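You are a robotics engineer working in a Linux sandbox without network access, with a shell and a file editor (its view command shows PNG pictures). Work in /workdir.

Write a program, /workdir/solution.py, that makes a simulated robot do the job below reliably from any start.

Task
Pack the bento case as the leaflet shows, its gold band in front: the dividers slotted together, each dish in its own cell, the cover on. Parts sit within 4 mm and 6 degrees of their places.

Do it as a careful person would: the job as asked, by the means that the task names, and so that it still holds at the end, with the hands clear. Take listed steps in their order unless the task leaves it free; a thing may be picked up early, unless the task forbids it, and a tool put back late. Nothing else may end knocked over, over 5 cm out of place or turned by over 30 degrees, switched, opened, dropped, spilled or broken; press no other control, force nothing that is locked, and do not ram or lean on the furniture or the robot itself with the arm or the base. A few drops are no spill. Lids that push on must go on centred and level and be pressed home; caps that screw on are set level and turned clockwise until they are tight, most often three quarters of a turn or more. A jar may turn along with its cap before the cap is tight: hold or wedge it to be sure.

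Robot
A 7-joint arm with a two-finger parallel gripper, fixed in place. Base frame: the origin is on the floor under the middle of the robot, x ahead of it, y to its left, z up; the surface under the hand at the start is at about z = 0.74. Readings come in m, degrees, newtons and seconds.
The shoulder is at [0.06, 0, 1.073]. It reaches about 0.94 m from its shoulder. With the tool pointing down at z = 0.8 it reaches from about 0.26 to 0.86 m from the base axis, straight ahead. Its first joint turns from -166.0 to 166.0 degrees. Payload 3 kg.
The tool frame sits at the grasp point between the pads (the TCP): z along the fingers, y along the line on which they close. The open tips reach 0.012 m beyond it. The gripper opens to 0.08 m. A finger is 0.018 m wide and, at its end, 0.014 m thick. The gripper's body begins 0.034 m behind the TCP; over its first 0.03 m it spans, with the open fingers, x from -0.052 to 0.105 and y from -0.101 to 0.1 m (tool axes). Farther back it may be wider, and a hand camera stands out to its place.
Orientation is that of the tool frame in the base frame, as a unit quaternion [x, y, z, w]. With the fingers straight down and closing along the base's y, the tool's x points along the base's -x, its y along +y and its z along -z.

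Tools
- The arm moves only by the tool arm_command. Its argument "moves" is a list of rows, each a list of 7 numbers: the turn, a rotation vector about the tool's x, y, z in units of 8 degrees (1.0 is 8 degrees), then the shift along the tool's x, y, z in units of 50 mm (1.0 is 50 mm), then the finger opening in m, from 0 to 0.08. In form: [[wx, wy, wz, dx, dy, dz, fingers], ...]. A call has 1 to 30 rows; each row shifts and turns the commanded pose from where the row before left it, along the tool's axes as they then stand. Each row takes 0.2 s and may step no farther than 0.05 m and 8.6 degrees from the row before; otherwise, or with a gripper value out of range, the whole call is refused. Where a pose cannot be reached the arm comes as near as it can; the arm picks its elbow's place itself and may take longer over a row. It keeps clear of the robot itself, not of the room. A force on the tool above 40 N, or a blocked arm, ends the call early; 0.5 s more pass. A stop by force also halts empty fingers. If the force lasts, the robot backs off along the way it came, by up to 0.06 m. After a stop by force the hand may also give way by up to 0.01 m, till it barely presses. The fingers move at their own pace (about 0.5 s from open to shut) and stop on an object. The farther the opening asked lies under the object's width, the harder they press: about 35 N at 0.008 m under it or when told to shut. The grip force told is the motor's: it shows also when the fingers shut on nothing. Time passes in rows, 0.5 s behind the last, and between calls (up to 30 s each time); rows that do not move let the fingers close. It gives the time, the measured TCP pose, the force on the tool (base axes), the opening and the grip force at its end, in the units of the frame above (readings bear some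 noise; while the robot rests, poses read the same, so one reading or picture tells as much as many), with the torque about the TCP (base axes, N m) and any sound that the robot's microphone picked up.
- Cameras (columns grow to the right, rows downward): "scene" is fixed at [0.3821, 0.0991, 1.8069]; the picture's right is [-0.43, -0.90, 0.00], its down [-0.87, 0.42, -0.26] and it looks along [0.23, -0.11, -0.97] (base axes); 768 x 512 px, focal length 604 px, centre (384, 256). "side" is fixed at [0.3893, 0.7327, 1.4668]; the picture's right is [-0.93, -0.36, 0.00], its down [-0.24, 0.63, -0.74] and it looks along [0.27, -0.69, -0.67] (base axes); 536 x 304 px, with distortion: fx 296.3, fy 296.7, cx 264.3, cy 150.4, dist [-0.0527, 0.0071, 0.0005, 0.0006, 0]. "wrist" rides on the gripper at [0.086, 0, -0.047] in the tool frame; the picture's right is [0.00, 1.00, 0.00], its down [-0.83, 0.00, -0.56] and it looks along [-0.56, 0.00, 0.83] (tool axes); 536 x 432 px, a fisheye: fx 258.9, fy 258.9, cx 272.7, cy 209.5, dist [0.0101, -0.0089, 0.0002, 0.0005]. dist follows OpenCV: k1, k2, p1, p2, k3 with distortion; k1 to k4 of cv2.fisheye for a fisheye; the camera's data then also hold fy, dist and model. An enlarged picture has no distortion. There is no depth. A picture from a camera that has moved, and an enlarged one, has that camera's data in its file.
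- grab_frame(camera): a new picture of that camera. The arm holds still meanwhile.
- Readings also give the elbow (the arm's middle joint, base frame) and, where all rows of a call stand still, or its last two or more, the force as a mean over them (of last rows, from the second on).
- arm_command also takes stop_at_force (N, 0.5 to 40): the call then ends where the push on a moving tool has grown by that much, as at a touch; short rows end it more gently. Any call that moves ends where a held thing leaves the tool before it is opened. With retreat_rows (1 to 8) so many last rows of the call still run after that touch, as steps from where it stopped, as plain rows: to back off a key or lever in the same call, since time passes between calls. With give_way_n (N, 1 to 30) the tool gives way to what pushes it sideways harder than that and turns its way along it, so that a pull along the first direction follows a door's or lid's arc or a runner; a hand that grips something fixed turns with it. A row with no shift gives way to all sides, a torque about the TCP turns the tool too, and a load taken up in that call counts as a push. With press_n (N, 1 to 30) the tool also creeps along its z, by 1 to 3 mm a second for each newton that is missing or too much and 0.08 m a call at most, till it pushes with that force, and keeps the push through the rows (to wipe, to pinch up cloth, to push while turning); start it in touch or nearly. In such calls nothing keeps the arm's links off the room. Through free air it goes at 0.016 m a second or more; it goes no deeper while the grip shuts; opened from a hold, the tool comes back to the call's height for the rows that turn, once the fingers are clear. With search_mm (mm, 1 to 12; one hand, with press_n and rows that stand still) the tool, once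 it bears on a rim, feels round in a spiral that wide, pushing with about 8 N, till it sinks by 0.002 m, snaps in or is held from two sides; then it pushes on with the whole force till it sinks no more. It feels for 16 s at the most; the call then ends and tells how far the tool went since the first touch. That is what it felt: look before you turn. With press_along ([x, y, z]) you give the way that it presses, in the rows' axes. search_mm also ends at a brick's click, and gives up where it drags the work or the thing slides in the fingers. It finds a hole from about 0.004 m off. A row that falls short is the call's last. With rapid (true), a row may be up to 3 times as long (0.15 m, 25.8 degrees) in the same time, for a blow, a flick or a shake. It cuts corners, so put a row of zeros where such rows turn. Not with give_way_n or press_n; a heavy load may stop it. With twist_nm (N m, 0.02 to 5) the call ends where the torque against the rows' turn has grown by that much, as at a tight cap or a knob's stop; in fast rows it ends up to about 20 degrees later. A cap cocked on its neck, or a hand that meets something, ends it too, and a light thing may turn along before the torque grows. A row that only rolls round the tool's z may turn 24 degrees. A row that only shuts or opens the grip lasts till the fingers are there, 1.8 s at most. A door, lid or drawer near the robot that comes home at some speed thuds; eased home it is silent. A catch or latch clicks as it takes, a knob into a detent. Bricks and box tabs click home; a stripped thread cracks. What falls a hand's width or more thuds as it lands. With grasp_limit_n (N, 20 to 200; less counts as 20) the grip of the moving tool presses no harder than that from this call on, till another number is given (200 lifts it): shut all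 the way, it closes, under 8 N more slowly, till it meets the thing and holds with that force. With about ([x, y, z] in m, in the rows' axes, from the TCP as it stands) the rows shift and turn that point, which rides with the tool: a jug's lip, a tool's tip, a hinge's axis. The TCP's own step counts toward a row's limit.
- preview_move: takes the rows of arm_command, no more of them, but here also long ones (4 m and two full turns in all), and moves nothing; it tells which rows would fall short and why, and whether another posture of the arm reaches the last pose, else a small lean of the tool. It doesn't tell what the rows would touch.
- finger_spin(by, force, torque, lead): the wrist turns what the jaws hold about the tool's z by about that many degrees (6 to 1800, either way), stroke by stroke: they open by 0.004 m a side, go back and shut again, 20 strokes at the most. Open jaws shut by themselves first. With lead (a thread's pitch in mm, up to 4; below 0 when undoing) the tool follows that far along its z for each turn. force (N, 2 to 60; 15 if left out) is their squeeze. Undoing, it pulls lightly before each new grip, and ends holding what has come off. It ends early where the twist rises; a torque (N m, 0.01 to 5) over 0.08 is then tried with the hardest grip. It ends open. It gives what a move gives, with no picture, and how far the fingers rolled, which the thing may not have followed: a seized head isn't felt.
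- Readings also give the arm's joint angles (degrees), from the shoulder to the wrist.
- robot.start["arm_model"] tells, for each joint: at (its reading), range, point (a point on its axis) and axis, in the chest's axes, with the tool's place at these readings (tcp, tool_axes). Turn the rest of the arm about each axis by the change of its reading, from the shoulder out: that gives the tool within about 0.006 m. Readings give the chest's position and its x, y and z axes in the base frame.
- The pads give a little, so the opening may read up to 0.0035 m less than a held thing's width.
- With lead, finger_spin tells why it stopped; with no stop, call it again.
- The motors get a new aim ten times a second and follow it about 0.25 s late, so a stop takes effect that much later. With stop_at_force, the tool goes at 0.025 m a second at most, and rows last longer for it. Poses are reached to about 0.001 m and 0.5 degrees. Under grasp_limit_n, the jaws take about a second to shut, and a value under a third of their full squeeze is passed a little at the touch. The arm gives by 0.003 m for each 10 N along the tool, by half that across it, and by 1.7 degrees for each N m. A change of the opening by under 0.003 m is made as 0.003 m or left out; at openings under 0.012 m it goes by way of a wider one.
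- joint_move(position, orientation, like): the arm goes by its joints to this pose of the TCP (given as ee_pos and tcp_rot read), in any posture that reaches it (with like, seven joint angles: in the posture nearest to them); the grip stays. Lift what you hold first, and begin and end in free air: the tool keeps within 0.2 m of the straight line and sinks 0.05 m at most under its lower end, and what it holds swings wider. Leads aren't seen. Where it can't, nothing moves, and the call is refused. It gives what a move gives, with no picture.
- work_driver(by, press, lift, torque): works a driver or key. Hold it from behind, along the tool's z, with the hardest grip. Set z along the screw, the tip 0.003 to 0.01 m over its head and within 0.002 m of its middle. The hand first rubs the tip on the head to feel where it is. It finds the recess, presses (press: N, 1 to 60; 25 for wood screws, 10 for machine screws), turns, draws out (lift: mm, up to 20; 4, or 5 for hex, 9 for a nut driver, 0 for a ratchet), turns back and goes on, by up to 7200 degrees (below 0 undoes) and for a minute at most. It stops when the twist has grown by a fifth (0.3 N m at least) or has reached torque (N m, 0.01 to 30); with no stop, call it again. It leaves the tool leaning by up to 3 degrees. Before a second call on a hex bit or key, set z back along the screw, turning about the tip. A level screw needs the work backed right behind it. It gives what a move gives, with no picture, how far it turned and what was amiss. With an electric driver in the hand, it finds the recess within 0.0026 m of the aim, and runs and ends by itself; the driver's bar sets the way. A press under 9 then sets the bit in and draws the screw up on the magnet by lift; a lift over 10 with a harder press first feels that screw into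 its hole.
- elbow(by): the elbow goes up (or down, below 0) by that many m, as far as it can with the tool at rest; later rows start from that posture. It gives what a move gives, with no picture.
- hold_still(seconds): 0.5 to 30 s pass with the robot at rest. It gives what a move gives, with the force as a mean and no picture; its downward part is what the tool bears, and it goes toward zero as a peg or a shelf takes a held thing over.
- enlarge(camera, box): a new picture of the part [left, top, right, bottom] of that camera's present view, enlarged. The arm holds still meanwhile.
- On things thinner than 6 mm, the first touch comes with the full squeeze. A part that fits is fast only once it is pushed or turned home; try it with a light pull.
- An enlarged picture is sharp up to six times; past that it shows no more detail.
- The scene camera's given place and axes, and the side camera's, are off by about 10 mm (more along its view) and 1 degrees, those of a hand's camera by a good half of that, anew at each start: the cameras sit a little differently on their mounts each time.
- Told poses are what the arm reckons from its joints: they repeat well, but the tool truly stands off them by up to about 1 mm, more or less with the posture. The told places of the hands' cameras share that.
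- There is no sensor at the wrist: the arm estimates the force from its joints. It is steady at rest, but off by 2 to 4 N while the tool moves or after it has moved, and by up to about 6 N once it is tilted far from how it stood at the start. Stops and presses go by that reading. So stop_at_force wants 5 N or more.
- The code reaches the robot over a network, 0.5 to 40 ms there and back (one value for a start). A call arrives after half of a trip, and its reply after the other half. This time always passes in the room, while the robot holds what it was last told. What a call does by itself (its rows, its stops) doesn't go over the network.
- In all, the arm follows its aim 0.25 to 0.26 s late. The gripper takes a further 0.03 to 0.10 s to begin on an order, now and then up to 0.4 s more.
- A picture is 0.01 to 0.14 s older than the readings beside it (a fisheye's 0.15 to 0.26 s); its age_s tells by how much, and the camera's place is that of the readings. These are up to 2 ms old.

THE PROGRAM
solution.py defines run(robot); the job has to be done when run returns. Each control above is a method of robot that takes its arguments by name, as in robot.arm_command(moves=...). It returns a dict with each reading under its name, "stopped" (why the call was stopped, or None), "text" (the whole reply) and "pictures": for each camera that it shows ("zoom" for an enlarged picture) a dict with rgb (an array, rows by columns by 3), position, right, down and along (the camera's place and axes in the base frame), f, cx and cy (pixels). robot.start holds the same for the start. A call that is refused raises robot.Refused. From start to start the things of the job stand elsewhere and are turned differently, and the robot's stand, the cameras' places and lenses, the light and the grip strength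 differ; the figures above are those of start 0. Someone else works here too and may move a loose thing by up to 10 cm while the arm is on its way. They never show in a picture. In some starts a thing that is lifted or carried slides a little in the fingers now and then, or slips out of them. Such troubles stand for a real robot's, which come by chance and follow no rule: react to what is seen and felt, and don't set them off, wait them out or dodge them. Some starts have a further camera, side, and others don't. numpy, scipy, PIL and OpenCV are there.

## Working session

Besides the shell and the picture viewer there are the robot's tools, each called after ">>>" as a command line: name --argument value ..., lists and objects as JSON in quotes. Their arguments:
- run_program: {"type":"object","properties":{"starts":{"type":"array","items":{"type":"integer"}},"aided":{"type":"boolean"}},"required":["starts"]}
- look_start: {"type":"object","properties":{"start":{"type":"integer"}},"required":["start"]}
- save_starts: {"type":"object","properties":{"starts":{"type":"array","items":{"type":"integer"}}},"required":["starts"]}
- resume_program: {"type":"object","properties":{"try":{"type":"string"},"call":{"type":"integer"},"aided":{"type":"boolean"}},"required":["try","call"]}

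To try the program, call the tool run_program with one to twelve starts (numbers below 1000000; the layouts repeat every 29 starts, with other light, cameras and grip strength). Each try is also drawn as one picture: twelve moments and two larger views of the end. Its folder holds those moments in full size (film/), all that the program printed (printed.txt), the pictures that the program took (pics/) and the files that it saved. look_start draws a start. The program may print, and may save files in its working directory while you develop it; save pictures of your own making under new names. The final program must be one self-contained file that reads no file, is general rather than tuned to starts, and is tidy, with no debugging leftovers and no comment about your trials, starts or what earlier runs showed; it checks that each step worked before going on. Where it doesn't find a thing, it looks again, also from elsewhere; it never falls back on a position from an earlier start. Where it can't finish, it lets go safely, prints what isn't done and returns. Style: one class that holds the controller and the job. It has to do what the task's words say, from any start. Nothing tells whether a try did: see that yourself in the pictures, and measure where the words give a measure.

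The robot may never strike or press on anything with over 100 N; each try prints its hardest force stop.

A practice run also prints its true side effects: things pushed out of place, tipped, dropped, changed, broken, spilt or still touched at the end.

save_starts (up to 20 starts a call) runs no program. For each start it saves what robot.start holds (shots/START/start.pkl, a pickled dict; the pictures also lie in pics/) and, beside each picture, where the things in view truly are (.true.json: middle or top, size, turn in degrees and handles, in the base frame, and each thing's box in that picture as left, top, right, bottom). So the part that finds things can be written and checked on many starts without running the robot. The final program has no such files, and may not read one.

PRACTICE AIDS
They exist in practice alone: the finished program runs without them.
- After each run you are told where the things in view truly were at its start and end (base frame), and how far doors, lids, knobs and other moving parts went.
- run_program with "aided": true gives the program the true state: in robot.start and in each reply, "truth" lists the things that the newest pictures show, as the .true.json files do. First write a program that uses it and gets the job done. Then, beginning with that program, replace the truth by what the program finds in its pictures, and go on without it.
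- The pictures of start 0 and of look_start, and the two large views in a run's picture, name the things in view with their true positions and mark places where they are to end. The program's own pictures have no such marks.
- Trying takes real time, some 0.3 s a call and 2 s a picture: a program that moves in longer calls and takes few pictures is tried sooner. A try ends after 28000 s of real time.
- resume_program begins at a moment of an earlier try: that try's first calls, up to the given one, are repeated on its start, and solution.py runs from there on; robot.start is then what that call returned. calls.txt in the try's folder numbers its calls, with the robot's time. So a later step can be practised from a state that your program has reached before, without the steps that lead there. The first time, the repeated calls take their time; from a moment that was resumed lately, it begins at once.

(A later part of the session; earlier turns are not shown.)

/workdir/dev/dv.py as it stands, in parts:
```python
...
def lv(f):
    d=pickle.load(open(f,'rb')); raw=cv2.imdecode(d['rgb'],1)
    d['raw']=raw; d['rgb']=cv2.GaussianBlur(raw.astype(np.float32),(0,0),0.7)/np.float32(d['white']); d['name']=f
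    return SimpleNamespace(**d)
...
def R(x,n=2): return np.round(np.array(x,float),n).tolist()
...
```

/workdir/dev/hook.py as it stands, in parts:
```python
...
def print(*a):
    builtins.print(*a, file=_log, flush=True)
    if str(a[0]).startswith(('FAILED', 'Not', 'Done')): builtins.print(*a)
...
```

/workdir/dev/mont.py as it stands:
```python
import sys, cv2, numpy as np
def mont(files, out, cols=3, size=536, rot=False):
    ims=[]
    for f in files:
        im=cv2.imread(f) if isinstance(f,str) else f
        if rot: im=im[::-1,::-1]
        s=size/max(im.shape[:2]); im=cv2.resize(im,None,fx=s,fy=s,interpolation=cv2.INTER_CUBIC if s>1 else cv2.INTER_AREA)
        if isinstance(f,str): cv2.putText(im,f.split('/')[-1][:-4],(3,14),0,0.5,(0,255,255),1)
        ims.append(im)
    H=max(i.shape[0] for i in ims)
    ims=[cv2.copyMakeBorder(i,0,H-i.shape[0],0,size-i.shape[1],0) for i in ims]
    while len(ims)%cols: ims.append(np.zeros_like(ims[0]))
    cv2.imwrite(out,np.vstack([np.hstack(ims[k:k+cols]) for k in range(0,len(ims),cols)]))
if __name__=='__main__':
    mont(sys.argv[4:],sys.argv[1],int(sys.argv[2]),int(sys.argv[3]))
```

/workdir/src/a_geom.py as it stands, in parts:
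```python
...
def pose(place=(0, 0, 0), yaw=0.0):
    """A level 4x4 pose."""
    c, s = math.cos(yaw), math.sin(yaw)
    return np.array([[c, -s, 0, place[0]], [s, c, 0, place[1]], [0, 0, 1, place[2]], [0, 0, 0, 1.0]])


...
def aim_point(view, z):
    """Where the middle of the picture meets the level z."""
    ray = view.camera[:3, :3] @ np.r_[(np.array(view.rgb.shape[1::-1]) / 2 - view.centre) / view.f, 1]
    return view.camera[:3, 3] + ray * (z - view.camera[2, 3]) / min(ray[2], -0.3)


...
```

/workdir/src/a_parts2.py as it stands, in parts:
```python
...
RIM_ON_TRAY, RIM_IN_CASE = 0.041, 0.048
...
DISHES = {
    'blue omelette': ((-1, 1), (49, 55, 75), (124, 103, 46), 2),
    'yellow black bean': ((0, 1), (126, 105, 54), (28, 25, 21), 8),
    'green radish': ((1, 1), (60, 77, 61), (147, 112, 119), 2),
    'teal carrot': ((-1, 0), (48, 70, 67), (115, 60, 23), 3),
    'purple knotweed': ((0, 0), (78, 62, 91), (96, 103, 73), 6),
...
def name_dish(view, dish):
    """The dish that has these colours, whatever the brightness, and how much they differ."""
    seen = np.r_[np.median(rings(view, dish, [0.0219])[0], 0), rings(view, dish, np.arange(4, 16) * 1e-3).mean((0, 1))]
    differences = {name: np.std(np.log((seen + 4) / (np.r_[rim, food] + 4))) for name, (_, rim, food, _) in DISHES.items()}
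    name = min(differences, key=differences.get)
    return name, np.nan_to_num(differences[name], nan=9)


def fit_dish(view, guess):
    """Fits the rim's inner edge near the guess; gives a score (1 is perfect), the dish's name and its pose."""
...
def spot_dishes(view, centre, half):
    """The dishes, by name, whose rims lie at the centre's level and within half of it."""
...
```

```bash
cd /workdir; cat src/c_dividers.py src/d_dishes.py
```

```text
    # ------------------------------------------------------------ the dividers

    def divider_grip(self, divider, least=0.01):
        """The most central, upright grip on the divider's top that the arm reaches, at least so far from its middle."""
        grips = [(shift / 0.01 + lean / 2.5, divider @ hand((-shift, 0, 0.003 + lean * 1e-4), 0, lean * DEG))
                 for shift in np.arange(least, 0.071, 0.002) for lean in range(6)]
        return min(((cost + 99 * (not reachable(grip, 0.003)), grip) for cost, grip in grips), key=lambda g: g[0])[1]

    def grip_divider(self, kind, divider):
        """Takes a divider by its middle and gives its pose in the hand, or None.

        If the middle is out of reach or the hand is barred there, it is first drawn nearer along its rack.
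        """
        barred = False
        for _ in range(4):
            self.opening = 0.013
            self.travel(shifted(self.divider_grip(divider), 0.045 * Z), clear=CARRY if gap(self.aim, divider) > 0.08 else 0.08)
            divider = fit_divider(self.snap(42 * DEG), kind, divider, 1.0)
            if divider is None:
                return None
            self.rack = divider[:3, 3]
            grip = self.divider_grip(divider, 0.056 if barred else 0.01)
            self.note('divider', divider[:3, 3], (six_of(inv(divider) @ grip) * 1e3)[0], math.asin(grip[2, 0]) / DEG)
            self.move(shifted(grip, 0.035 * Z))
            barred = self.lower(grip) > 0.004
            if barred:
                self.release(0.013)
                continue
            self.settle()
            held = inv(self.tool()) @ divider
            if not self.grasp(2 * DIVIDER_HALF, 0.0022):
                self.release(0.013)
                return None
            too_far = -inv(held)[0, 3] - 0.01
            if too_far < 0.005:
                self.move(shifted(grip, 0.02 * Z), pace=0.01)
                return held
            drawn = divider @ pose(-(too_far + 0.004) * X)
            self.move(*[shifted(d @ inv(divider) @ grip, up * Z) for d, up in ((divider, 0.002), (drawn, 0.002), (drawn, 0))], pace=0.008)
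            self.release(0.013)
            divider = drawn
        return None

    def take_divider(self, kind):
        """Looks for a divider of that kind and takes it; gives its pose in the hand."""
        for view in self.search(self.rack):
            found = [divider for _, divider in spot_dividers(view, self.table, kind) if gap(divider, self.case) > 0.12]
            if found:
                away = bearing(found[0][:3, 3])
                held = self.grip_divider(kind, pose(found[0][:3, 3], away + wrap(yaw_of(found[0]) - away, math.pi)))
                if held is not None:
                    return held
        raise RuntimeError(f'no {kind} divider could be taken')

    def level_divider(self, held, slot):
        """Presses the held divider onto the wall that runs along it, which levels it; gives its new pose in the hand."""
        place = (math.copysign(WALL[0], slot[0, 3]), 0, 0) if slot[0, 3] else (0, -WALL[1], 0)
        rest = self.case @ pose(place, yaw_of(slot)) @ pose(DIVIDER_HEIGHT * Z)
        self.move(shifted(self.aim, 0.015 * Z), pace=0.005)
        self.travel(shifted(rest, 0.02 * Z) @ inv(held), clear=0.085, pace=0.02)
        self.move(shifted(rest, -0.006 * Z) @ inv(held), pace=0.003, stop_at_force=25)
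        sunk = rest[2, 3] - (self.tool() @ held)[2, 3]
        self.note('level', sunk * 1e3)
        held = inv(self.tool()) @ shifted(self.tool() @ held, sunk * Z)
        self.move(shifted(self.aim, 0.01 * Z), pace=0.005)
        return held

    def push_divider(self, held, seat):
        """Lowers the divider, swaying it until both ends have entered, and pushes it home. False if it stays up."""
        hold = pose(DIVIDER_HEIGHT * Z) @ inv(held)
        self.move(seat @ pose(-0.002 * Z) @ hold, pace=0.003, stop_at_force=15)
        sway = np.interp(np.arange(1, 31), (0, 3, 10, 18, 26, 30), (0, 0.0025, -0.003, 0.0035, -0.0035, 0))
        if self.move(*[seat @ pose((0, y, -0.002 - 0.00025 * k)) @ hold for k, y in enumerate(sway)], stop_at_force=15):
            self.lower(seat @ pose(-0.0015 * Z) @ inv(held))
        proud = (self.tool() @ held)[2, 3] - seat[2, 3]
        self.note('PROUD', proud * 1e3)
        return proud < 0.005

    def slot_divider(self, kind, held, slot):
        """Brings the held divider into its slots, measuring it against the case just above them."""
        self.over_case(slot @ inv(held))
        for aside in (0, 0, 0.0008, -0.0008, 0, 0.0015, -0.0015):
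            self.travel(self.case @ slot @ pose((DIVIDER_HEIGHT + 0.012) * Z) @ inv(held), clear=0.07, pace=0.025)
            view = self.snap(42 * DEG)
            divider = fit_divider(view, kind, view.tool @ held, inv(held)[0, 3] - 0.012)
            if divider is not None:
                view.blockers.append((divider @ pose(-0.012 * Z), (0.096, 0.004, 0.014)))
                self.note('held', (six_of(inv(view.tool @ held) @ divider) * 1e3)[[0, 1, 5]])
                held = inv(view.tool) @ divider
            if not self.sight_case(view):
                self.over_case(slot @ inv(held))
            elif self.push_divider(held, self.case @ slot @ pose(aside * Y)):
                self.release(0.014)
                return
            else:
                held = self.level_divider(held, slot)
        raise RuntimeError(f'a {kind} divider does not go into its slots')

    def divider_at(self, kind, slot):
        """The pose of the divider that stands in these slots, seen from aside to tell its height; None if there is none."""
        self.over_case(slot @ hand((0, math.copysign(0.08, -slot[:2, 3] @ slot[:2, 1]), 0), 0))
        seat = self.case @ slot @ pose((DIVIDER_TOP - CASE_TOP) * Z)
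        divider, support = fit([self.snap(42 * DEG)], seat, divider_outline(kind), YELLOWISH,
                               [1e-5, 1e-5, 0.01, 1e-5, 0.1, 1e-5], (8, 4, 2))
        self.note('SEATED', support, [(divider - seat)[2] @ (x, 0, 0, 1) * 1e3 for x in (-0.085, 0.085)])
        return divider if support > 0.5 else None

    def place_divider(self, kind, slot):
        standing = None
        for _ in range(4):
            with suppress(self.Slipped):
                held = self.take_divider(kind) if standing is None else self.grip_divider(kind, standing)
                if held is not None:
                    self.slot_divider(kind, held, slot)
            standing = self.divider_at(kind, slot)
            if standing is not None and standing[2, 3] + 0.085 * abs(standing[2, 0]) < self.table + DIVIDER_TOP + 0.003:
                return
        raise RuntimeError(f'a {kind} divider does not stay in its slots')

    def fit_dividers(self):
        self.rack = self.beside_case(0.38)
        for kind, offset in (('green', SLOTS[1]), ('green', -SLOTS[1]), ('pale', -SLOTS[0]), ('pale', SLOTS[0])):
            self.tag = kind
            slot = pose((0, offset, 0)) if kind == 'green' else pose((offset, 0, 0), math.pi / 2)
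            if math.cos(yaw_of(self.case @ slot) - bearing(self.case[:3, 3]) - 45 * DEG) < 0:
                slot = slot @ pose(yaw=math.pi)
            self.place_divider(kind, slot)

    # ------------------------------------------------------------ the dishes

    def cell(self, name):
        """The dish's place in the case's frame."""
        return pose(np.r_[np.multiply(DISHES[name][0], CELL), RIM_IN_CASE - CASE_TOP])

    def in_case(self, place):
        return (np.abs(apply(inv(self.case), place)[:2]) < CASE_INNER).all()

    def see_dishes(self, view, centre, half):
        """Notes where the dishes in this part of the picture stand; gives their names."""
        seen = []
        for level in (RIM_ON_TRAY, RIM_IN_CASE):
            for name, dish in spot_dishes(view, np.r_[centre[:2], self.table + level], half).items():
                if self.in_case(dish[:3, 3]) == (level == RIM_IN_CASE):
                    self.dishes[name] = pose(dish[:3, 3], yaw_of(self.dishes.get(name, self.tray)))
                    seen.append(name)
        return seen

    def survey_dishes(self):
        """Finds the tray by its dishes, and the turn that they have in common."""
        self.opening = 0.08
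        self.tray = pose(self.beside_case(-0.27), yaw_of(self.row()))
        for view in self.search(self.tray[:3, 3]):
            seen = self.see_dishes(view, aim_point(view, self.table), 0.3)
            turns = [wrap(pattern_yaw(view, name, self.dishes[name]) - yaw_of(self.tray))
                     for name in seen if DISHES[name][3] < 4 and name not in PATTERN_SLACK]
            if len(turns) > 2:
                self.tray = pose(np.mean([self.dishes[name][:3, 3] for name in seen], 0), yaw_of(self.tray) + np.median(turns))
                break
        self.dishes = {name: pose(dish[:3, 3], yaw_of(self.tray)) for name, dish in self.dishes.items()}
        self.note('dishes', len(self.dishes), yaw_of(self.tray) / DEG)

    def find_dish(self, name):
        """Finds a dish again that is not where it was."""
        hint = self.dishes.get(name, self.tray)[:3, 3]
        self.opening = 0.08
        if not any(name in self.see_dishes(view, aim_point(view, self.table), 0.3) for view in self.search(hint)):
            raise RuntimeError(f'the {name} dish is not to be seen')

    def sight_dish(self, name):
        """Measures the dish from above; False if it is no longer near its noted place."""
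        view, before = self.snap(42 * DEG), self.dishes[name]
        if self.in_case(before[:3, 3]) and not self.sight_case(view):
            self.find_case()
            return False
        if name not in self.see_dishes(view, before[:3, 3], 0.09):
            return False
        self.dishes[name] = pose(self.dishes[name][:3, 3], pattern_yaw(view, name, self.dishes[name]))
        self.note('sight', name, (six_of(inv(before) @ self.dishes[name]) * [1e3, 1e3, 1, 1, 1, 57.3])[[0, 1, 5]])
        return gap(before, self.dishes[name]) < 0.015

    def dish_grip(self, name):
        """The best way to take the dish: the tool's pose, the dish's pose in it, and whether that serves for its cell.

        In the cell the fingers have to stand in opposite corners. A dish too far off for that is first set nearer.
        """
        dish, goal = self.dishes[name], self.case @ self.cell(name)
        others = np.array([other[:2, 3] for key, other in self.dishes.items() if key != name] + [(9, 9)])
        repeats, corner = DISHES[name][3], math.atan2(*CELL)
        as_on_tray = abs(wrap(yaw_of(dish) - yaw_of(self.tray))) < 10 * DEG
        direct = product([True], range(repeats), (corner, -corner, math.pi - corner, corner - math.pi), range(-15, 13, 3))
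        nearer = product([False], [0], np.arange(0, 360, 15) * DEG, range(-30, 13, 3))
        options = []
        for serves, turn, heading, lean in (*direct, *nearer):
            grip = hand(abs(lean) * 1e-4 * Z, heading, lean * DEG)
            take = dish @ pose(yaw=2 * math.pi * turn / repeats) @ grip
            put = goal @ grip if serves else pose(self.tray[:3, 3], yaw_of(dish)) @ grip
            if all(reachable(tool, 0.003) and reachable(at_height(tool, self.table + CARRY)) for tool in (take, put)):
                room = np.linalg.norm(apply(take, FINGER_OUTLINE)[:, None, :2] - others, axis=-1).min() - DISH_RADIUS
                body = apply(inv(self.row()) @ take, HAND_OUTLINE)
                toward_leaflet = np.minimum(body[:, 1] - 0.17, 0.27 - np.abs(body[:, 0])).max()
                cost = (5 * (not serves) + 8 * (turn > 0 and as_on_tray) + abs(lean) / 10 + abs(wrist_turn(take)) / 6
                        + 2000 * max(0, 0.004 - room) + 100 * max(0, toward_leaflet))
                options.append((cost, take, inv(grip), serves))
        if not options:
            raise RuntimeError(f'the {name} dish is out of reach')
        return min(options, key=lambda option: option[0])[1:]

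    def set_down(self, held, place):
        """Lowers the held dish onto its place; False if it comes to bear higher up."""
        self.travel(shifted(place, 0.031 * Z) @ inv(held))
        proud = self.lower(shifted(place, -0.0015 * Z) @ inv(held))
        self.note('set down', proud * 1e3, self.reading['grip_width'], (six_of(inv(place) @ self.tool() @ held) * [1e3, 1e3, 1e3, 57.3, 57.3, 57.3]))
        return proud < 0.009

    def move_dish(self, name):
        """Puts the dish into its cell, or back where it stood if it does not go in. False if it was missed or lost."""
        take, held, serves = self.dish_grip(name)
        self.note('grip', name, serves, wrist_turn(take) / DEG, math.asin(take[2, 0]) / DEG, wrap(yaw_of(take @ held) - yaw_of(self.dishes[name])) / DEG)
        self.opening = 0.056
        self.travel(shifted(take, 0.024 * Z))
        if self.lower(take) < 0.004 and self.grasp(2 * DISH_RADIUS, 0.005):
            self.note('took', six_of(inv(take @ held) @ self.tool() @ held) * [1e3, 1e3, 1e3, 57.3, 57.3, 57.3])
            del self.dishes[name]
            with suppress(self.Slipped):
                self.move(shifted(self.aim, 0.03 * Z), pace=0.012)
                if serves:
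                    self.over_case(self.cell(name) @ inv(held))
                if not self.set_down(held, self.case @ self.cell(name) if serves else pose(self.tray[:3, 3], yaw_of(take @ held))):
                    self.set_down(held, take @ held)
            place = (self.aim @ held)[:3, 3]
            level = self.table + (RIM_IN_CASE if self.in_case(place) else RIM_ON_TRAY)
            self.dishes[name] = at_height(pose(place, yaw_of(self.aim @ held)), level)
        kept = self.holding
        self.release(0.056)
        return kept

    def dish_in_place(self, name, slack):
        off = six_of(inv(self.case @ self.cell(name)) @ self.dishes[name])
        return math.hypot(*off[:2]) < slack and abs(off[5]) < 4.5 * DEG

    def trim_mount(self, dish):
        """A dish that was just set down stands midway between the fingers; if it seems not to, the camera is off."""
        aside = (dish[:3, 3] - self.aim[:3, 3]) @ self.aim[:3, 1]
        self.note('aside', aside * 1e3)
        if abs(aside) < 0.003:
            self.mount = shifted(self.mount, -0.25 * aside * X)

    def pack_dish(self, name):
        just_set = False
        for _ in range(10):
            if name in self.dishes:
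                self.opening = 0.056
                self.travel(at_height(self.aim if just_set else self.dish_grip(name)[0], self.table + CARRY))
            if name not in self.dishes or not self.sight_dish(name):
                self.find_dish(name)
                just_set = False
                continue
            if just_set:
                self.trim_mount(self.dishes[name])
            if self.dish_in_place(name, 0.0022):
                self.note('PACKED', name, (six_of(inv(self.case @ self.cell(name)) @ self.dishes[name]) * [1e3, 1e3, 1, 1, 1, 57.3])[[0, 1, 5]])
                return
            just_set = self.move_dish(name)
        raise RuntimeError(f'the {name} dish does not get into its cell')

    def pack_dishes(self):
        """Packs the nearest dishes first, then looks the case over and sets right what is amiss."""
        self.tag = 'tray'
        self.survey_dishes()
        amiss = DISHES
        for _ in range(3):
            for name in sorted(amiss, key=lambda name: gap(self.dishes.get(name, self.tray), pose(SHOULDER))):
                self.tag = name.split()[0]
                self.pack_dish(name)
            self.opening = 0.08
            self.tag = 'all'
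            seen = self.see_dishes(self.view_case(5 * DEG), self.case[:3, 3], 0.09)
            amiss = [name for name in DISHES if name not in seen or not self.dish_in_place(name, 0.0034)]
            self.note('AMISS', str(amiss))
            if not amiss:
                return
        raise RuntimeError(f'not in their cells: {", ".join(amiss)}')
```

```bash
cd /workdir; cat src/e_cover.py; cat dev/hook.py dev/full.py dev/sm.py dev/ed.py dev/dv.py dev/sh.py dev/t6.py
```

```text
    # ------------------------------------------------------------ the cover

    def find_cover(self, hint):
        """Looks for the cover and measures it from above."""
        self.opening = 0.08
        for view in self.search(hint):
            cover, score = max((spot_cover(view, self.table + level) for level in COVER_LEVELS), key=lambda match: match[1])
            self.note('cover seen', score)
            if score > 0.3:
                views = [self.look(cover[:3, 3], 0.25, 8 * DEG, bearing(cover[:3, 3]) + turn * DEG) for turn in (90, 0)]
                cover, score = max((spot_cover(views[0], self.table + level, 0.1) for level in COVER_LEVELS), key=lambda match: match[1])
                if score > 0.3:
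                    cover, score = fit_cover(views, cover)
                    self.note('cover measured', score, cover[:3, 3], yaw_of(cover) / DEG)
                    if score > 0.4:
                        return cover
        raise RuntimeError('the cover is not to be seen')

    def cover_grip(self, cover):
        """The tool's pose on the knob, and the cover's pose in it, for the least turning on the way to the case."""
        seat = self.case @ COVER_SEAT
        cover = pose(cover[:3, 3], yaw_of(seat) + wrap(yaw_of(cover) - yaw_of(seat), math.pi))
        options = []
        for heading, lean in product(np.arange(4) * 90 * DEG, range(0, 16, 3)):
            grip = hand((KNOB_TOP - 0.006) * Z, heading, lean * DEG)
            tools = [tool for low in (cover @ grip, seat @ grip) for tool in (low, at_height(low, self.table + CARRY))]
            cost = 99 * (not all(reachable(tool, 0.003) for tool in tools)) + lean + sum(abs(wrist_turn(tool)) for tool in tools)
            options.append((cost, cover @ grip, inv(grip)))
        return min(options, key=lambda option: option[0])[1:]

    def seat_cover(self, held):
        """Lowers the held cover over the walls, turning it a little this way and that while it rides on them."""
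        self.over_case(COVER_SEAT @ inv(held))
        for turn in (0, 1, -1, 2, -2, 3, -3):
            seat = self.case @ COVER_SEAT @ pose(yaw=turn * DEG)
            self.move(shifted(seat, 0.04 * Z) @ inv(held), pace=0.015)
            proud = self.lower(shifted(seat, -0.0015 * Z) @ inv(held))
            self.note('COVER', turn, proud * 1e3)
            if proud < 0.016:
                return True
        return False

    def move_cover(self, cover):
        """Takes the cover by its knob and puts it on the case, or back where it stood if it does not go on."""
        take, held = self.cover_grip(cover)
        clear = pose(apply(self.row(), apply(inv(self.row()), cover[:3, 3]) * X - 0.02 * Y), yaw_of(take @ held))
        clear = at_height(clear @ inv(held), self.table + CARRY)
        self.opening = 0.045
        self.travel(shifted(take, 0.025 * Z))
        if self.lower(take) < 0.004 and self.grasp(2 * KNOB_RADIUS, 0.003):
            with suppress(self.Slipped):
                self.move(shifted(take, 0.02 * Z), pace=0.01)
                self.travel(clear, pace=0.025)
                if not self.seat_cover(held):
                    self.travel(clear, pace=0.025)
                    self.travel(shifted(take, 0.02 * Z), pace=0.025)
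                    self.lower(take)
        self.release(0.045)

    def cover_is_on(self):
        self.opening = 0.08
        view = self.view_case(8 * DEG)
        cover, score = fit_cover([view], self.case @ COVER_SEAT)
        off = six_of(inv(self.case @ COVER_SEAT) @ cover)
        self.note('cover on', score, off * [1e3, 1e3, 1e3, 57.3, 57.3, 57.3])
        return score > 0.35 and np.abs(off[:3]).max() < 0.004

    def put_cover_on(self):
        self.tag = 'cover'
        hint = self.beside_case(0.25)
        for _ in range(5):
            self.move_cover(self.find_cover(hint))
            hint = at_height(self.aim, self.case[2, 3])[:3, 3]
            if self.cover_is_on():
                return
        raise RuntimeError('the cover does not go on')

    # ------------------------------------------------------------ the job

    def let_go(self):
        """Sets down what the hand holds and draws the hand clear."""
        if self.holding:
            with suppress(self.Slipped):
                self.lower(at_height(self.aim, self.table + TIP))
        self.release(min(0.08, self.reading['grip_width'] + 0.01))
        self.move(at_least(self.aim, self.table + CARRY))

    def pack(self):
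        steps = {'the case with its band in front': self.set_out_case, 'the dividers': self.fit_dividers,
                 'the dishes': self.pack_dishes, 'the cover': self.put_cover_on}
        for done, step in enumerate(steps.values()):
            try:
                step()
            except (RuntimeError, self.robot.Refused) as trouble:
                self.let_go()
                print(f'Not done: {", ".join(list(steps)[done:])} ({trouble}).')
                return
        print('Done: the bento case is packed.')


import pickle, time, builtins
_log = open('log.txt', 'w')
def print(*a):
    builtins.print(*a, file=_log, flush=True)
    if str(a[0]).startswith(('FAILED', 'Not', 'Done')): builtins.print(*a)
class Rec(BentoPacker):
    count = 0
    tag = ''
    def snap(self, field=35 * DEG):
        v = super().snap(field)
        Rec.count += 1
        d = dict(vars(v)); d['rgb'] = cv2.imencode('.png', self._raw['rgb'])[1]; d['white'] = self.white
        d.update(truth=self._truth, case=self.case, table=self.table, clock=self.reading['clock'], width=self.reading['grip_width'])
        pickle.dump(d, open(f'v{Rec.count:03d}_{self.tag}.pkl', 'wb'))
        return v
    def __init__(self, robot):
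        me = self
        class Spy:
            Refused = robot.Refused; start = robot.start
            def __getattr__(s, n): return getattr(robot, n)
            def enlarge(s, **k):
                r = robot.enlarge(**k); me._raw = r['pictures']['zoom']; me._truth = r.get('truth'); return r
            def arm_command(s, **k):
                r = robot.arm_command(**k)
                extra = [l for l in r['text'].split('\n') if not l.startswith(('clock', 'ee_pos', 'tcp_rot', 'contact_f', 'mean f', 'moment', 'grip_w', 'finger_f', 'joint', 'elbow', 'chest', 'stops so far'))]
                if extra or me.verbose: print('   ~', r['clock'], r['ee_pos'], r['contact_force'], r['grip_width'], r['finger_force'], [e[:70] for e in extra])
                return r
        super().__init__(Spy())
    verbose = False
def run(robot):
    b = Rec(robot)
    b.pack()
    if b._truth:
        b.opening = .08
        b.tag = 'end'; b.look(b.case[:3, 3], .27, 10 * DEG)
        T = {t['name']: t for t in b._truth}; C = pose(T['bento case']['centre'], T['bento case']['yaw'] * DEG)
        for t in b._truth:
            n = t['name'][:-5]
            rel = apply(inv(C @ (b.cell(n) if n in DISHES else pose())), t['centre']) * 1e3
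            print('TRUE', t['name'], np.round(rel), wrap(t['yaw'] - T['bento case']['yaw'], 360), t['tilt'])
"""Short summary of the logs of one run number."""
import sys,glob,re,numpy as np
for d in sorted(glob.glob(f'/workdir/runs/{sys.argv[1]}_start*')):
    L=open(d+'/log.txt').read().split('\n')
    def nums(l): return [float(x) for x in re.findall(r'-?\d+\.?\d*(?:e-?\d+)?',l.split(']',1)[1] if l.startswith('[') else l)]
    P=[nums(l) for l in L if 'PACKED' in l]
    print('==',d.split('/')[-1],[l for l in L if l.startswith(('Done','Not'))],'t',[l for l in L if l.startswith('[')][-1].split(']')[0][1:])
    print('  proud',[round(nums(l)[0],1) for l in L if 'PROUD' in l],'seated',[(round(nums(l)[0],2),round(max(nums(l)[1:]),1)) for l in L if 'SEATED' in l])
    if P: print('  packed',[round(float(np.hypot(p[0],p[1])),1) for p in P],'grips',sum(' grip ' in l for l in L),'sync',sum('SYNC' in l for l in L),'cover',[nums(l) for l in L if 'COVER' in l],[round(nums(l)[0],2) for l in L if 'cover ' in l and l.startswith('[')])
    for l in L:
        if re.search(r"SLIPPED|MISSED|REFUSED|AMISS \['|level|out of reach|blocked|backed|LOST",l): print('    ',l[:150])
    T=[l for l in L if l.startswith('TRUE') and 'leaflet' not in l and 'tray' not in l and 'board' not in l]
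    D=[nums(l) for l in T if 'dish' in l]
    if D: print('  true dishes',len(D),'max',round(max(np.hypot(d[0],d[1]) for d in D),1),'yaw',[d[3] for d in D if abs(d[3])>3],'div z',[nums(l)[2] for l in T if 'divider' in l],'cover',[nums(l) for l in T if 'cover' in l])
    A=[round(nums(l)[0],1) for l in L if ' aside ' in l]
    if A: print('  aside',A)
import glob
def sub(a,b,n=1):
    hits=[f for f in sorted(glob.glob('/workdir/src/*.py')) if a in open(f).read()]
    assert len(hits)==1,(hits,a)
    s=open(hits[0]).read(); assert n is None or s.count(a)==n,(s.count(a),a)
    open(hits[0],'w').write(s.replace(a,b))
def cut(a,b,new):
    hits=[f for f in sorted(glob.glob('/workdir/src/*.py')) if a in open(f).read()]
    assert len(hits)==1,(hits,a)
    s=open(hits[0]).read(); i=s.index(a); j=s.index(b,i+1) if b else len(s)
    open(hits[0],'w').write(s[:i]+new+s[j:])
import sys, glob, pickle, importlib.util, os
import numpy as np, cv2
from types import SimpleNamespace
from mont import mont
_src=''.join(open(f).read() for f in sorted(glob.glob('/workdir/src/*.py')))
exec(compile(_src,'src','exec'))
def lv(f):
    d=pickle.load(open(f,'rb')); raw=cv2.imdecode(d['rgb'],1)
    d['raw']=raw; d['rgb']=cv2.GaussianBlur(raw.astype(np.float32),(0,0),0.7)/np.float32(d['white']); d['name']=f
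    return SimpleNamespace(**d)
def draw(v,frame,outline,found=None,s=2,im=None,col=(0,255,255)):
    if im is None: im=cv2.resize(v.raw[...,::-1],None,fx=s,fy=s,interpolation=cv2.INTER_CUBIC)
    e=outline(apply(inv(frame),v.camera[:3,3])); P=apply(frame,e[:,:3]); ok=visible(v,P)
    for p in project(v,P[ok]): cv2.circle(im,tuple(int(round(((a+.5)*s-.5)*16)) for a in p),20,col,-1,cv2.LINE_AA,4)
    if found is not None:
        for p in found.pixels: cv2.circle(im,tuple(int(round(((a+.5)*s-.5)*16)) for a in p),20,(255,0,0),-1,cv2.LINE_AA,4)
    return im
def R(x,n=2): return np.round(np.array(x,float),n).tolist()
MM=np.array([1e3,1e3,1e3,57.3,57.3,57.3])
import sys
from dv import *
d,cols,size=sys.argv[1],int(sys.argv[2]),int(sys.argv[3]); ims=[]
for tag in sys.argv[4:]:
    dd=d
    if ':' in tag: dd,tag=tag.split(':')
    for f in sorted(glob.glob(f'/workdir/runs/{dd}/v*_{tag}.pkl') or glob.glob(f'/workdir/runs/{dd}/v{tag}_*.pkl')):
        im=lv(f).raw[...,::-1].copy(); cv2.putText(im,f.split('/')[-1][1:-4],(3,16),0,.6,(255,0,255),2); ims.append(im)
mont(ims,'/workdir/tmp/a.png',cols,size)
from dv import *
last={}
for f in sorted(glob.glob(f'/workdir/runs/{sys.argv[1]}/v*.pkl')):
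    v=lv(f)
    for t in v.truth or []:
        if not any(k in t['name'] for k in sys.argv[2:]): continue
        k=(tuple(t['centre']),t['yaw'],t['tilt'])
        if k not in last.setdefault(t['name'],set()): print(f.split('/')[-1],R(v.clock,0),t['name'],k)
        last[t['name']].add(k)
```

```bash
cd /workdir; grep -n -B12 -A25 "MISSED" runs/033_start145/log.txt | cut -c1-170 | tail -50; ls runs/033_start145/*.pkl | tail -15; echo; grep -n -B8 -A25 "SLIPPED" runs/033_start139/log.txt | cut -c1-170| tail -40; ls runs/033_start139/*.pkl | tail -12
```

```text
30-[161] divider [0.7007, 0.448, 0.7739] -10.0 0.0
31-[166] grasp 3.2 29.1
32-[173] sight case 0.8828 [0.1258, -0.3812, -0.2045, -0.5708]
33-[176] held [0.02, -1.27, -0.9]
34-[176] sight case 0.7765 [0.1551, 0.0168, -0.58, -0.2649]
35-[186] PROUD -0.3205
36-[190] SYNC [-3.2, 17.9, -2.0, 123.8, 1.2, 38.4, -0.8]
37-[193] sight case 0.9141 [0.0, 0.18, -0.28, -2.94]
38-[193] SEATED 0.8478 [-1.78, -0.66]
39-[197] dishes 9.0 -92.04
40-[201] sight purple knotweed [-0.3701, -0.5223, 0.6655]
41-[201] grip purple knotweed 1.0 -22.56 -0.0 0.0
42:[207] MISSED 0.0 21.4
43-[212] SYNC [-20.8, 18.1, -0.6, 123.6, 0.3, 38.2, 22.5]
44-[213] sight purple knotweed [26.37, 25.57, 1.58]
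45-[240] SYNC [45.2, -12.7, 1.9, 132.3, 0.3, 69.5, -0.8]
46-Not done: the dishes, the cover (the purple knotweed dish is not to be seen).
47-[251] SYNC [-50.9, -13.9, -1.8, 129.2, -0.6, 74.0, -0.2]
48-TRUE bento case [0. 0. 0.] 0.0 0
49-TRUE long green divider [  0. -27.   4.] -180.0 0
50-TRUE short pale divider [30.  1.  4.] 90.0 0
51-TRUE long green divider [ 0. 29.  4.] -180.0 0
52-TRUE short pale divider [-31.   1.   4.] 90.0 0
53-TRUE clear cover [-250.   24.   34.] -91.0 0
54-TRUE blue omelette dish [399.  -1.  -8.] 4.0 0
55-TRUE yellow black bean dish [177.  61.  -8.] 4.0 0
56-TRUE green radish dish [205. -81.  -8.] 4.0 0
57-TRUE teal carrot dish [394. 129.  -8.] 4.0 0
58-TRUE purple knotweed dish [213.  -2.  -8.] 7.0 0
59-TRUE white pork dish [195. 123.  -8.] 4.0 0
60-TRUE pink soy bean dish [404.  37.  -8.] 4.0 0
61-TRUE brown rice dish [183.  99.  -8.] 4.0 0
62-TRUE orange plum dish [200. 105.  -8.] 4.0 0
63-TRUE bento leaflet [-55. 294. 117.] 5.0 0
runs/033_start145/v028_pale.pkl
runs/033_start145/v029_pale.pkl
runs/033_start145/v030_pale.pkl
runs/033_start145/v031_pale.pkl
runs/033_start145/v032_pale.pkl
runs/033_start145/v033_tray.pkl
runs/033_start145/v034_purple.pkl
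runs/033_start145/v035_purple.pkl
runs/033_start145/v036_purple.pkl
runs/033_start145/v037_purple.pkl
runs/033_start145/v038_purple.pkl
runs/033_start145/v039_purple.pkl
runs/033_start145/v040_purple.pkl
runs/033_start145/v041_purple.pkl
runs/033_start145/v042_end.pkl

127-[417] set down 1.81 0.0459 [-0.2642, 0.4113, 0.3085, 0.2411, 0.2452, 0.2163]
128-[421] SYNC [49.2, 38.0, -2.7, 90.4, 2.4, 51.5, 41.7]
129-[422] sight case 0.9821 [0.0734, 0.0423, -0.1042, -0.133]
130-[422] sight yellow black bean [-0.0446, -0.4602, -0.0076]
131-[422] aside -0.2787
132-[422] PACKED yellow black bean [-0.1254, -0.5024, 0.0]
133-[427] sight white pork [0.7613, 0.2519, 0.9066]
134-[427] grip white pork 1.0 -21.09 -0.0 0.0
--
141-[446] sight white pork [-0.54, 1.38, -0.26]
142-[446] aside 1.33
143-[446] PACKED white pork [-0.53, 1.14, -0.26]
144-[450] sight teal carrot [1.68, 0.26, 0.3]
145-[450] grip teal carrot 1.0 -16.48 -9.0 0.0
146-[455] grasp 45.9 29.7
147-[455] took [-0.3336, -0.2619, 0.4085, -0.0366, -0.136, -0.0328]
148-   ~ 457.8 [0.7699, 0.3147, 0.8902] [0.7, 0.5, -0.4] 0.0 23.0 ['heard: thud', 'stopped in row 5: the held thing left the tool; the commanded pose is ']
149:[458] SLIPPED [0.7699, 0.3147, 0.8902]
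150-[461] SYNC [27.4, 46.3, -4.1, 74.0, -0.2, 51.2, 20.5]
151-[475] SYNC [80.9, 17.7, -3.8, 94.5, 1.1, 77.0, -0.1]
152-[483] SYNC [18.8, 17.8, -1.6, 94.4, 0.6, 77.0, -0.1]
153-[494] SYNC [56.8, 0.4, 40.9, 117.8, -0.2, 71.1, 0.7]
154-Not done: the dishes, the cover (the teal carrot dish is not to be seen).
155-[504] SYNC [7.6, -1.1, -10.0, 115.3, -0.1, 74.8, 0.6]
156-TRUE bento case [-0.  0.  0.] 0.0 0
157-TRUE long green divider [  0. -28.   4.] -180.0 0
158-TRUE short pale divider [30. -0.  4.] 90.0 0
159-TRUE long green divider [ 0. 28.  4.] -180.0 0
160-TRUE short pale divider [-31.  -0.   4.] 90.0 0
161-TRUE clear cover [-259.    5.   34.] -107.0 0
162-TRUE blue omelette dish [-0.  1. -2.] 1.0 0
163-TRUE yellow black bean dish [-0.  0. -2.] 0.0 0
164-TRUE green radish dish [ 2. -0. -2.] 0.0 0
165-TRUE teal carrot dish [242. -83.  -8.] -169.0 90
166-TRUE purple knotweed dish [ 1. -1. -2.] -1.0 0
167-TRUE white pork dish [ 0.  1. -2.] -1.0 0
168-TRUE pink soy bean dish [-1. -0. -2.] -1.0 0
169-TRUE brown rice dish [-1. -1. -2.] 0.0 0
170-TRUE orange plum dish [ 0. -1. -2.] 0.0 0
171-TRUE bento leaflet [ 33. 297. 117.] 4.0 0
runs/033_start139/v059_white.pkl
runs/033_start139/v060_white.pkl
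runs/033_start139/v061_white.pkl
runs/033_start139/v062_teal.pkl
runs/033_start139/v063_teal.pkl
runs/033_start139/v064_teal.pkl
runs/033_start139/v065_teal.pkl
runs/033_start139/v066_teal.pkl
runs/033_start139/v067_teal.pkl
runs/033_start139/v068_teal.pkl
runs/033_start139/v069_teal.pkl
runs/033_start139/v070_end.pkl
```

```bash
cd /workdir/dev; python t6.py 033_start139 teal; python t6.py 033_start145 purple; python sh.py 033_start139 3 500 063 064 065 066 067 070; cp ../tmp/a.png ../tmp/b.png; python sh.py 033_start145 4 420 034 035 036 037 038 039 040 041
```

```text
v001_cal.pkl 0.0 teal carrot dish ((0.812, 0.288, 0.764), -43.0, 0)
v063_teal.pkl 464.0 teal carrot dish ((0.574, 0.287, 0.764), 148.0, 90)
v001_cal.pkl 0.0 purple knotweed dish ((0.587, -0.205, 0.764), -91.0, 0)
v035_purple.pkl 213.0 purple knotweed dish ((0.613, -0.233, 0.764), -88.0, 0)
```

View /workdir/tmp/b.png

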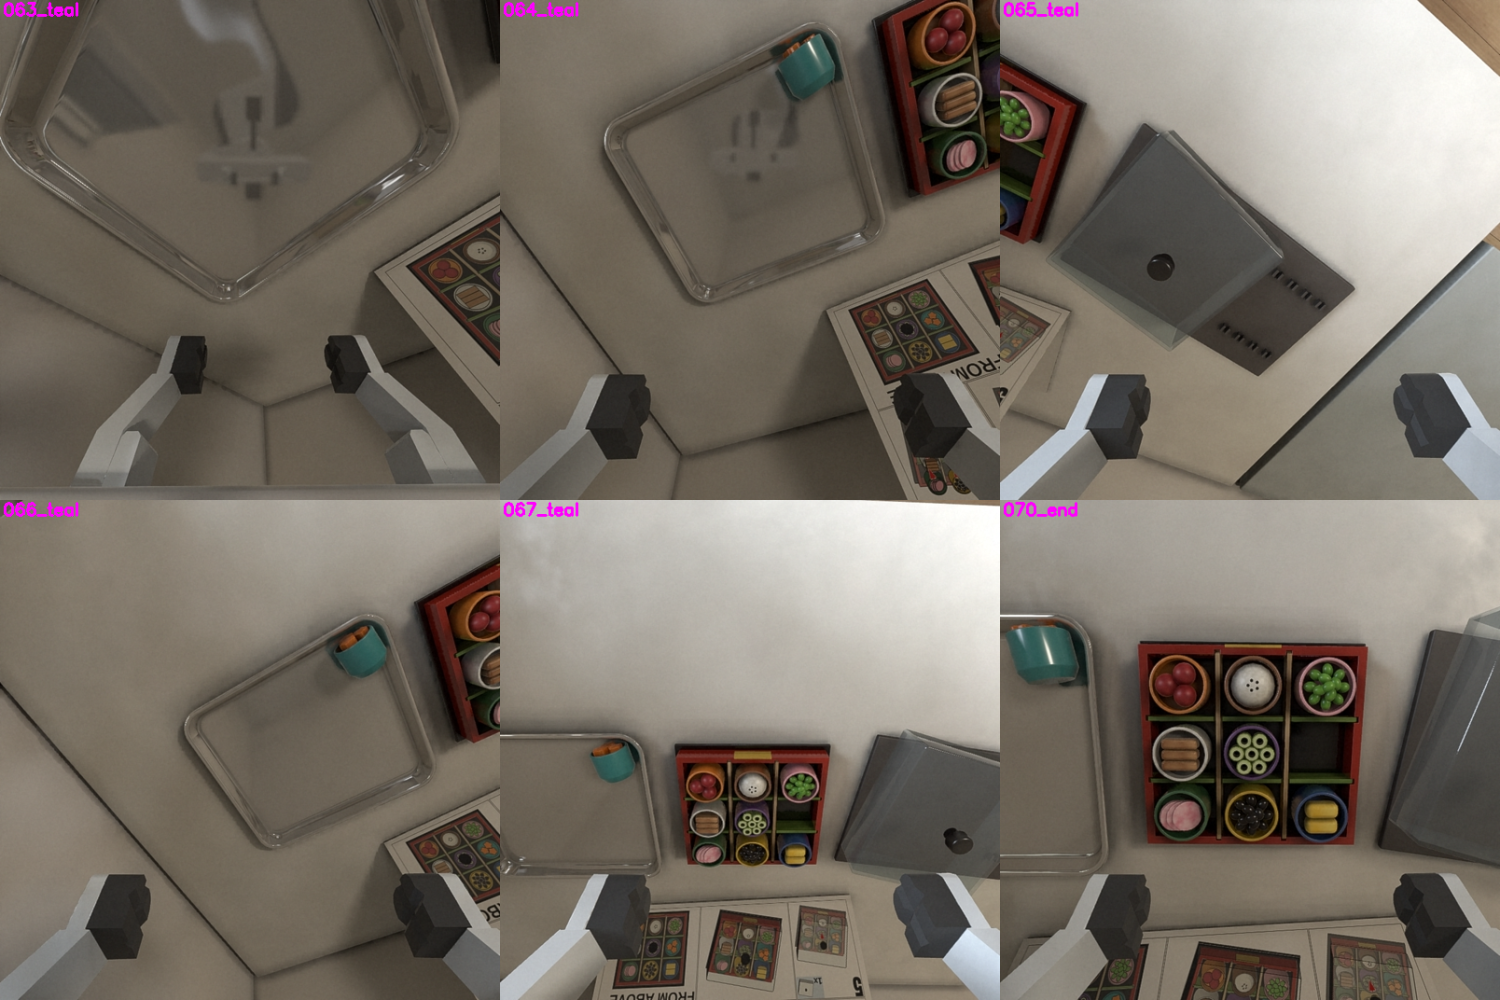

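View /workdir/tmp/a.png

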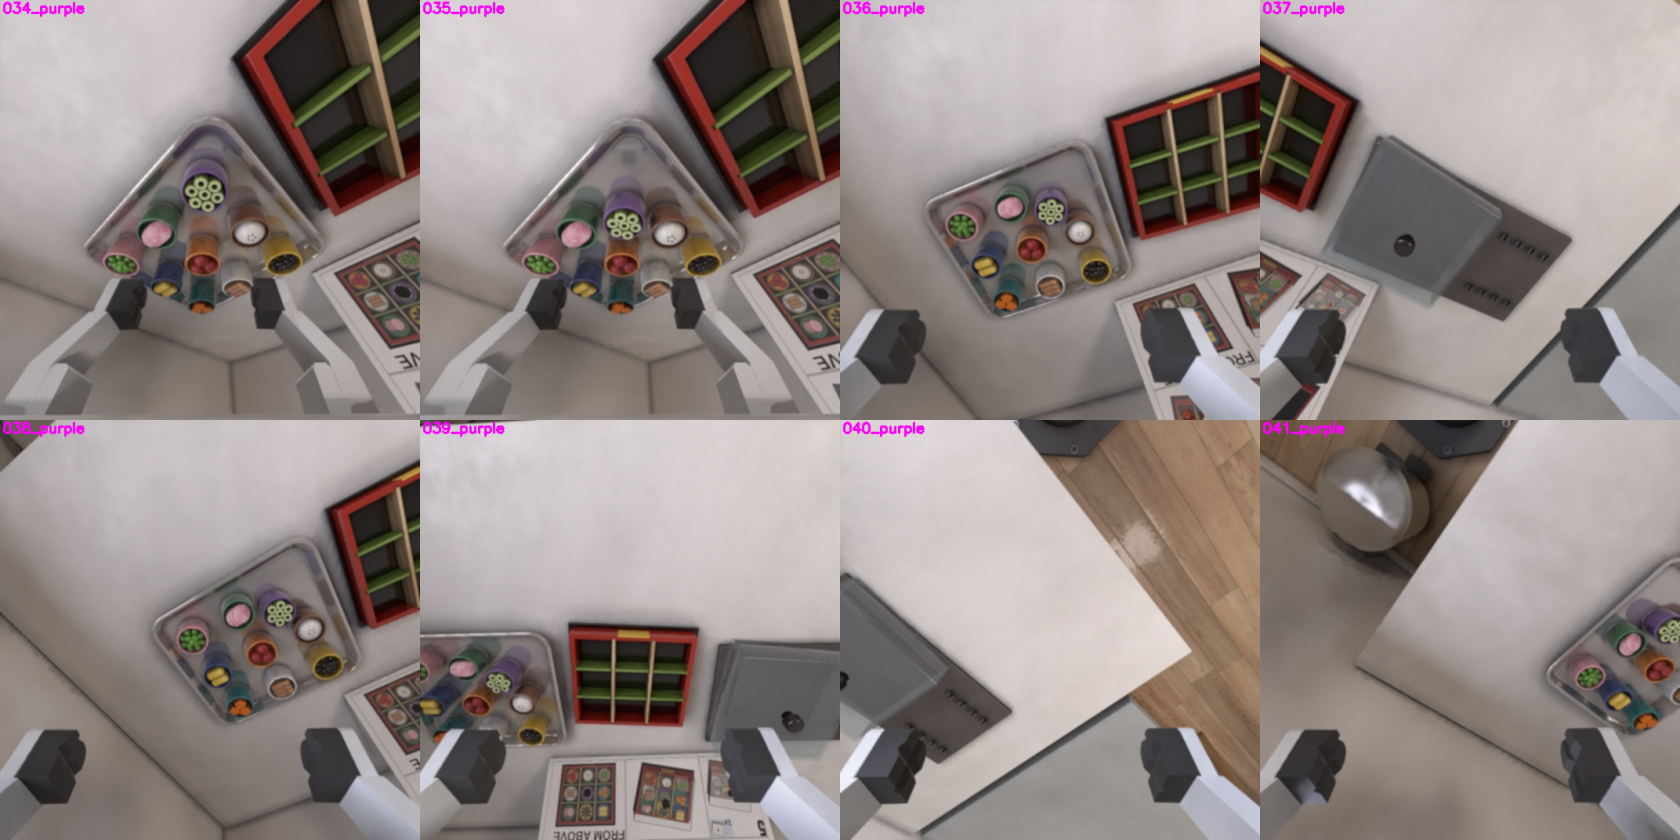

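```bash
cd /workdir; for f in runs/0[23]*_start*/log.txt; do if grep -q SLIPPED $f; then echo "$f: $(grep -B6 SLIPPED $f | grep -E 'grasp|SLIPPED' | tr '\n' ' ' | cut -c1-220)"; fi; done; ls runs | sed 's/.*start//' | sort -n | uniq | tr '\n' ' '; cat > dev/n1.py <<'E'
from dv import *
for k in (33,35,36,38,39):
    v=lv(glob.glob(f'/workdir/runs/033_start145/v{k:03d}_*.pkl')[0])
    print(k,v.rgb.shape,v.f)
    for t in v.truth:
        n=t['name'][:-5]
        if n in DISHES:
            g=pose([*t['centre'][:2],v.table+RIM_ON_TRAY]); q,name,d=fit_dish(v,g)
            print('  ',n,round(q,2),name,round(float(name_dish(v,d)[1]),2),R((d-g)[:2,3]*1e3,1))
    print(list(spot_dishes(v,np.r_[aim_point(v,v.table)[:2],v.table+RIM_ON_TRAY],.3)))
E
cd dev; python n1.py
```

```text
runs/026_start20/log.txt: [399] grasp 45.9 29.7 [400] SLIPPED [0.6606, -0.4662, 0.8219] 
runs/026_start23/log.txt: [363] grasp 46.2 29.4 [364] SLIPPED [0.7597, 0.2345, 0.8095] 
runs/029_start108/log.txt: [209] grasp 46.2 29.6 [211] SLIPPED [0.5397, -0.3053, 0.8889] 
runs/030_start114/log.txt: [340] grasp 45.8 43.1 [341] SLIPPED [0.7959, 0.2195, 0.8109] 
runs/030_start116/log.txt: [284] grasp 45.8 45.4 [286] SLIPPED [0.5842, -0.3603, 0.8218] 
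runs/031_start131/log.txt: [126] grasp 3.2 35.5 [128] SLIPPED [0.6453, 0.4235, 0.8892] [455] grasp 45.8 36.0 [457] SLIPPED [0.7328, -0.268, 0.89] 
runs/033_start136/log.txt: [328] grasp 45.7 44.0 [330] SLIPPED [0.5805, -0.1762, 0.8901] 
runs/033_start138/log.txt: [380] grasp 46.1 29.7 [383] SLIPPED [0.7031, -0.2883, 0.8902] 
runs/033_start139/log.txt: [371] grasp 46.1 30.2 [373] SLIPPED [0.7626, 0.2347, 0.8116] [455] grasp 45.9 29.7 [458] SLIPPED [0.7699, 0.3147, 0.8902] 
runs/033_start140/log.txt: [130] grasp 3.2 27.6 [131] SLIPPED [0.679, 0.3765, 0.7953] 
runs/033_start141/log.txt: [320] grasp 46.0 31.9 [322] SLIPPED [0.7805, 0.2165, 0.8897] [430] SLIPPED [0.8282, 0.288, 0.8129] 
0 1 2 3 8 11 13 15 16 20 23 25 104 105 106 107 108 109 110 111 112 113 114 115 116 117 118 119 120 121 122 123 124 125 126 127 128 129 130 131 132 133 134 135 136 137 138 139 140 141 142 143 144 145 33 (536, 536, 3) 325.4
   blue omelette 0.81 blue omelette 0.05 [0.4, -1.7]
   yellow black bean 0.69 yellow black bean 0.12 [1.2, -2.6]
   green radish 0.84 green radish 0.03 [1.0, -2.4]
   teal carrot 0.55 teal carrot 0.07 [0.5, -2.2]
   purple knotweed 0.56 purple knotweed 0.08 [1.7, -2.7]
   white pork 0.76 white pork 0.1 [0.8, -2.2]
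   pink soy bean 0.79 pink soy bean 0.08 [0.5, -1.6]
   brown rice 0.88 brown rice 0.04 [1.2, -2.3]
   orange plum 0.79 orange plum 0.08 [1.1, -1.8]
['purple knotweed', 'teal carrot', 'yellow black bean', 'white pork', 'pink soy bean', 'orange plum', 'blue omelette', 'green radish', 'brown rice']
35 (536, 536, 3) 223.7
   blue omelette 0.65 blue omelette 0.06 [-0.2, -1.1]
   yellow black bean 0.63 yellow black bean 0.15 [0.9, -3.0]
   green radish 0.48 green radish 0.06 [0.4, -1.3]
   teal carrot 0.67 teal carrot 0.13 [0.6, -2.3]
   purple knotweed 0.57 purple knotweed 0.06 [0.3, -1.4]
   white pork 0.5 white pork 0.17 [0.6, -1.9]
   pink soy bean 0.67 pink soy bean 0.13 [0.4, -0.8]
   brown rice 0.76 brown rice 0.03 [0.2, -1.9]
   orange plum 0.65 orange plum 0.11 [0.1, -1.2]
['white pork', 'purple knotweed', 'yellow black bean', 'orange plum', 'blue omelette', 'teal carrot', 'pink soy bean', 'brown rice']
36 (536, 536, 3) 325.4
   blue omelette 0.78 blue omelette 0.05 [-0.1, -1.1]
   yellow black bean 0.71 yellow black bean 0.12 [0.6, -2.2]
   green radish 0.81 green radish 0.02 [0.5, -2.0]
   teal carrot 0.53 teal carrot 0.07 [-0.0, -2.0]
   purple knotweed 0.48 purple knotweed 0.09 [0.5, -1.5]
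   white pork 0.71 white pork 0.12 [0.2, -2.0]
   pink soy bean 0.78 pink soy bean 0.09 [-0.0, -1.2]
   brown rice 0.76 brown rice 0.04 [0.7, -2.0]
   orange plum 0.78 orange plum 0.09 [0.5, -1.7]
['teal carrot', 'yellow black bean', 'white pork', 'brown rice', 'pink soy bean', 'orange plum', 'green radish', 'blue omelette']
38 (536, 536, 3) 325.4
   blue omelette 0.79 blue omelette 0.06 [0.5, -2.1]
   yellow black bean 0.62 yellow black bean 0.13 [1.1, -2.7]
   green radish 0.91 green radish 0.01 [1.0, -3.0]
   teal carrot 0.55 teal carrot 0.06 [0.9, -2.9]
   purple knotweed 0.35 purple knotweed 0.11 [1.2, -2.3]
   white pork 0.69 white pork 0.11 [0.7, -2.6]
   pink soy bean 0.75 pink soy bean 0.1 [0.5, -2.1]
   brown rice 0.68 brown rice 0.04 [1.5, -2.4]
   orange plum 0.76 orange plum 0.1 [1.2, -2.3]
['teal carrot', 'yellow black bean', 'brown rice', 'white pork', 'pink soy bean', 'orange plum', 'blue omelette', 'green radish']
39 (536, 536, 3) 325.4
   blue omelette -21.68 blue omelette 9.0 [-0.6, 0.2]
   yellow black bean 0.43 yellow black bean 0.18 [-0.1, -0.7]
   green radish 0.52 green radish 0.03 [-0.6, -0.6]
   teal carrot -0.15 brown rice 0.06 [0.0, 0.0]
   purple knotweed 0.44 purple knotweed 0.09 [-0.4, -0.3]
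   white pork -0.47 purple knotweed 0.19 [0.0, 0.0]
   pink soy bean -21.7 blue omelette 9.0 [-1.3, -0.4]
   brown rice 0.49 brown rice 0.06 [0.4, -1.1]
   orange plum 0.62 orange plum 0.12 [0.1, -0.5]
['yellow black bean', 'orange plum']
```

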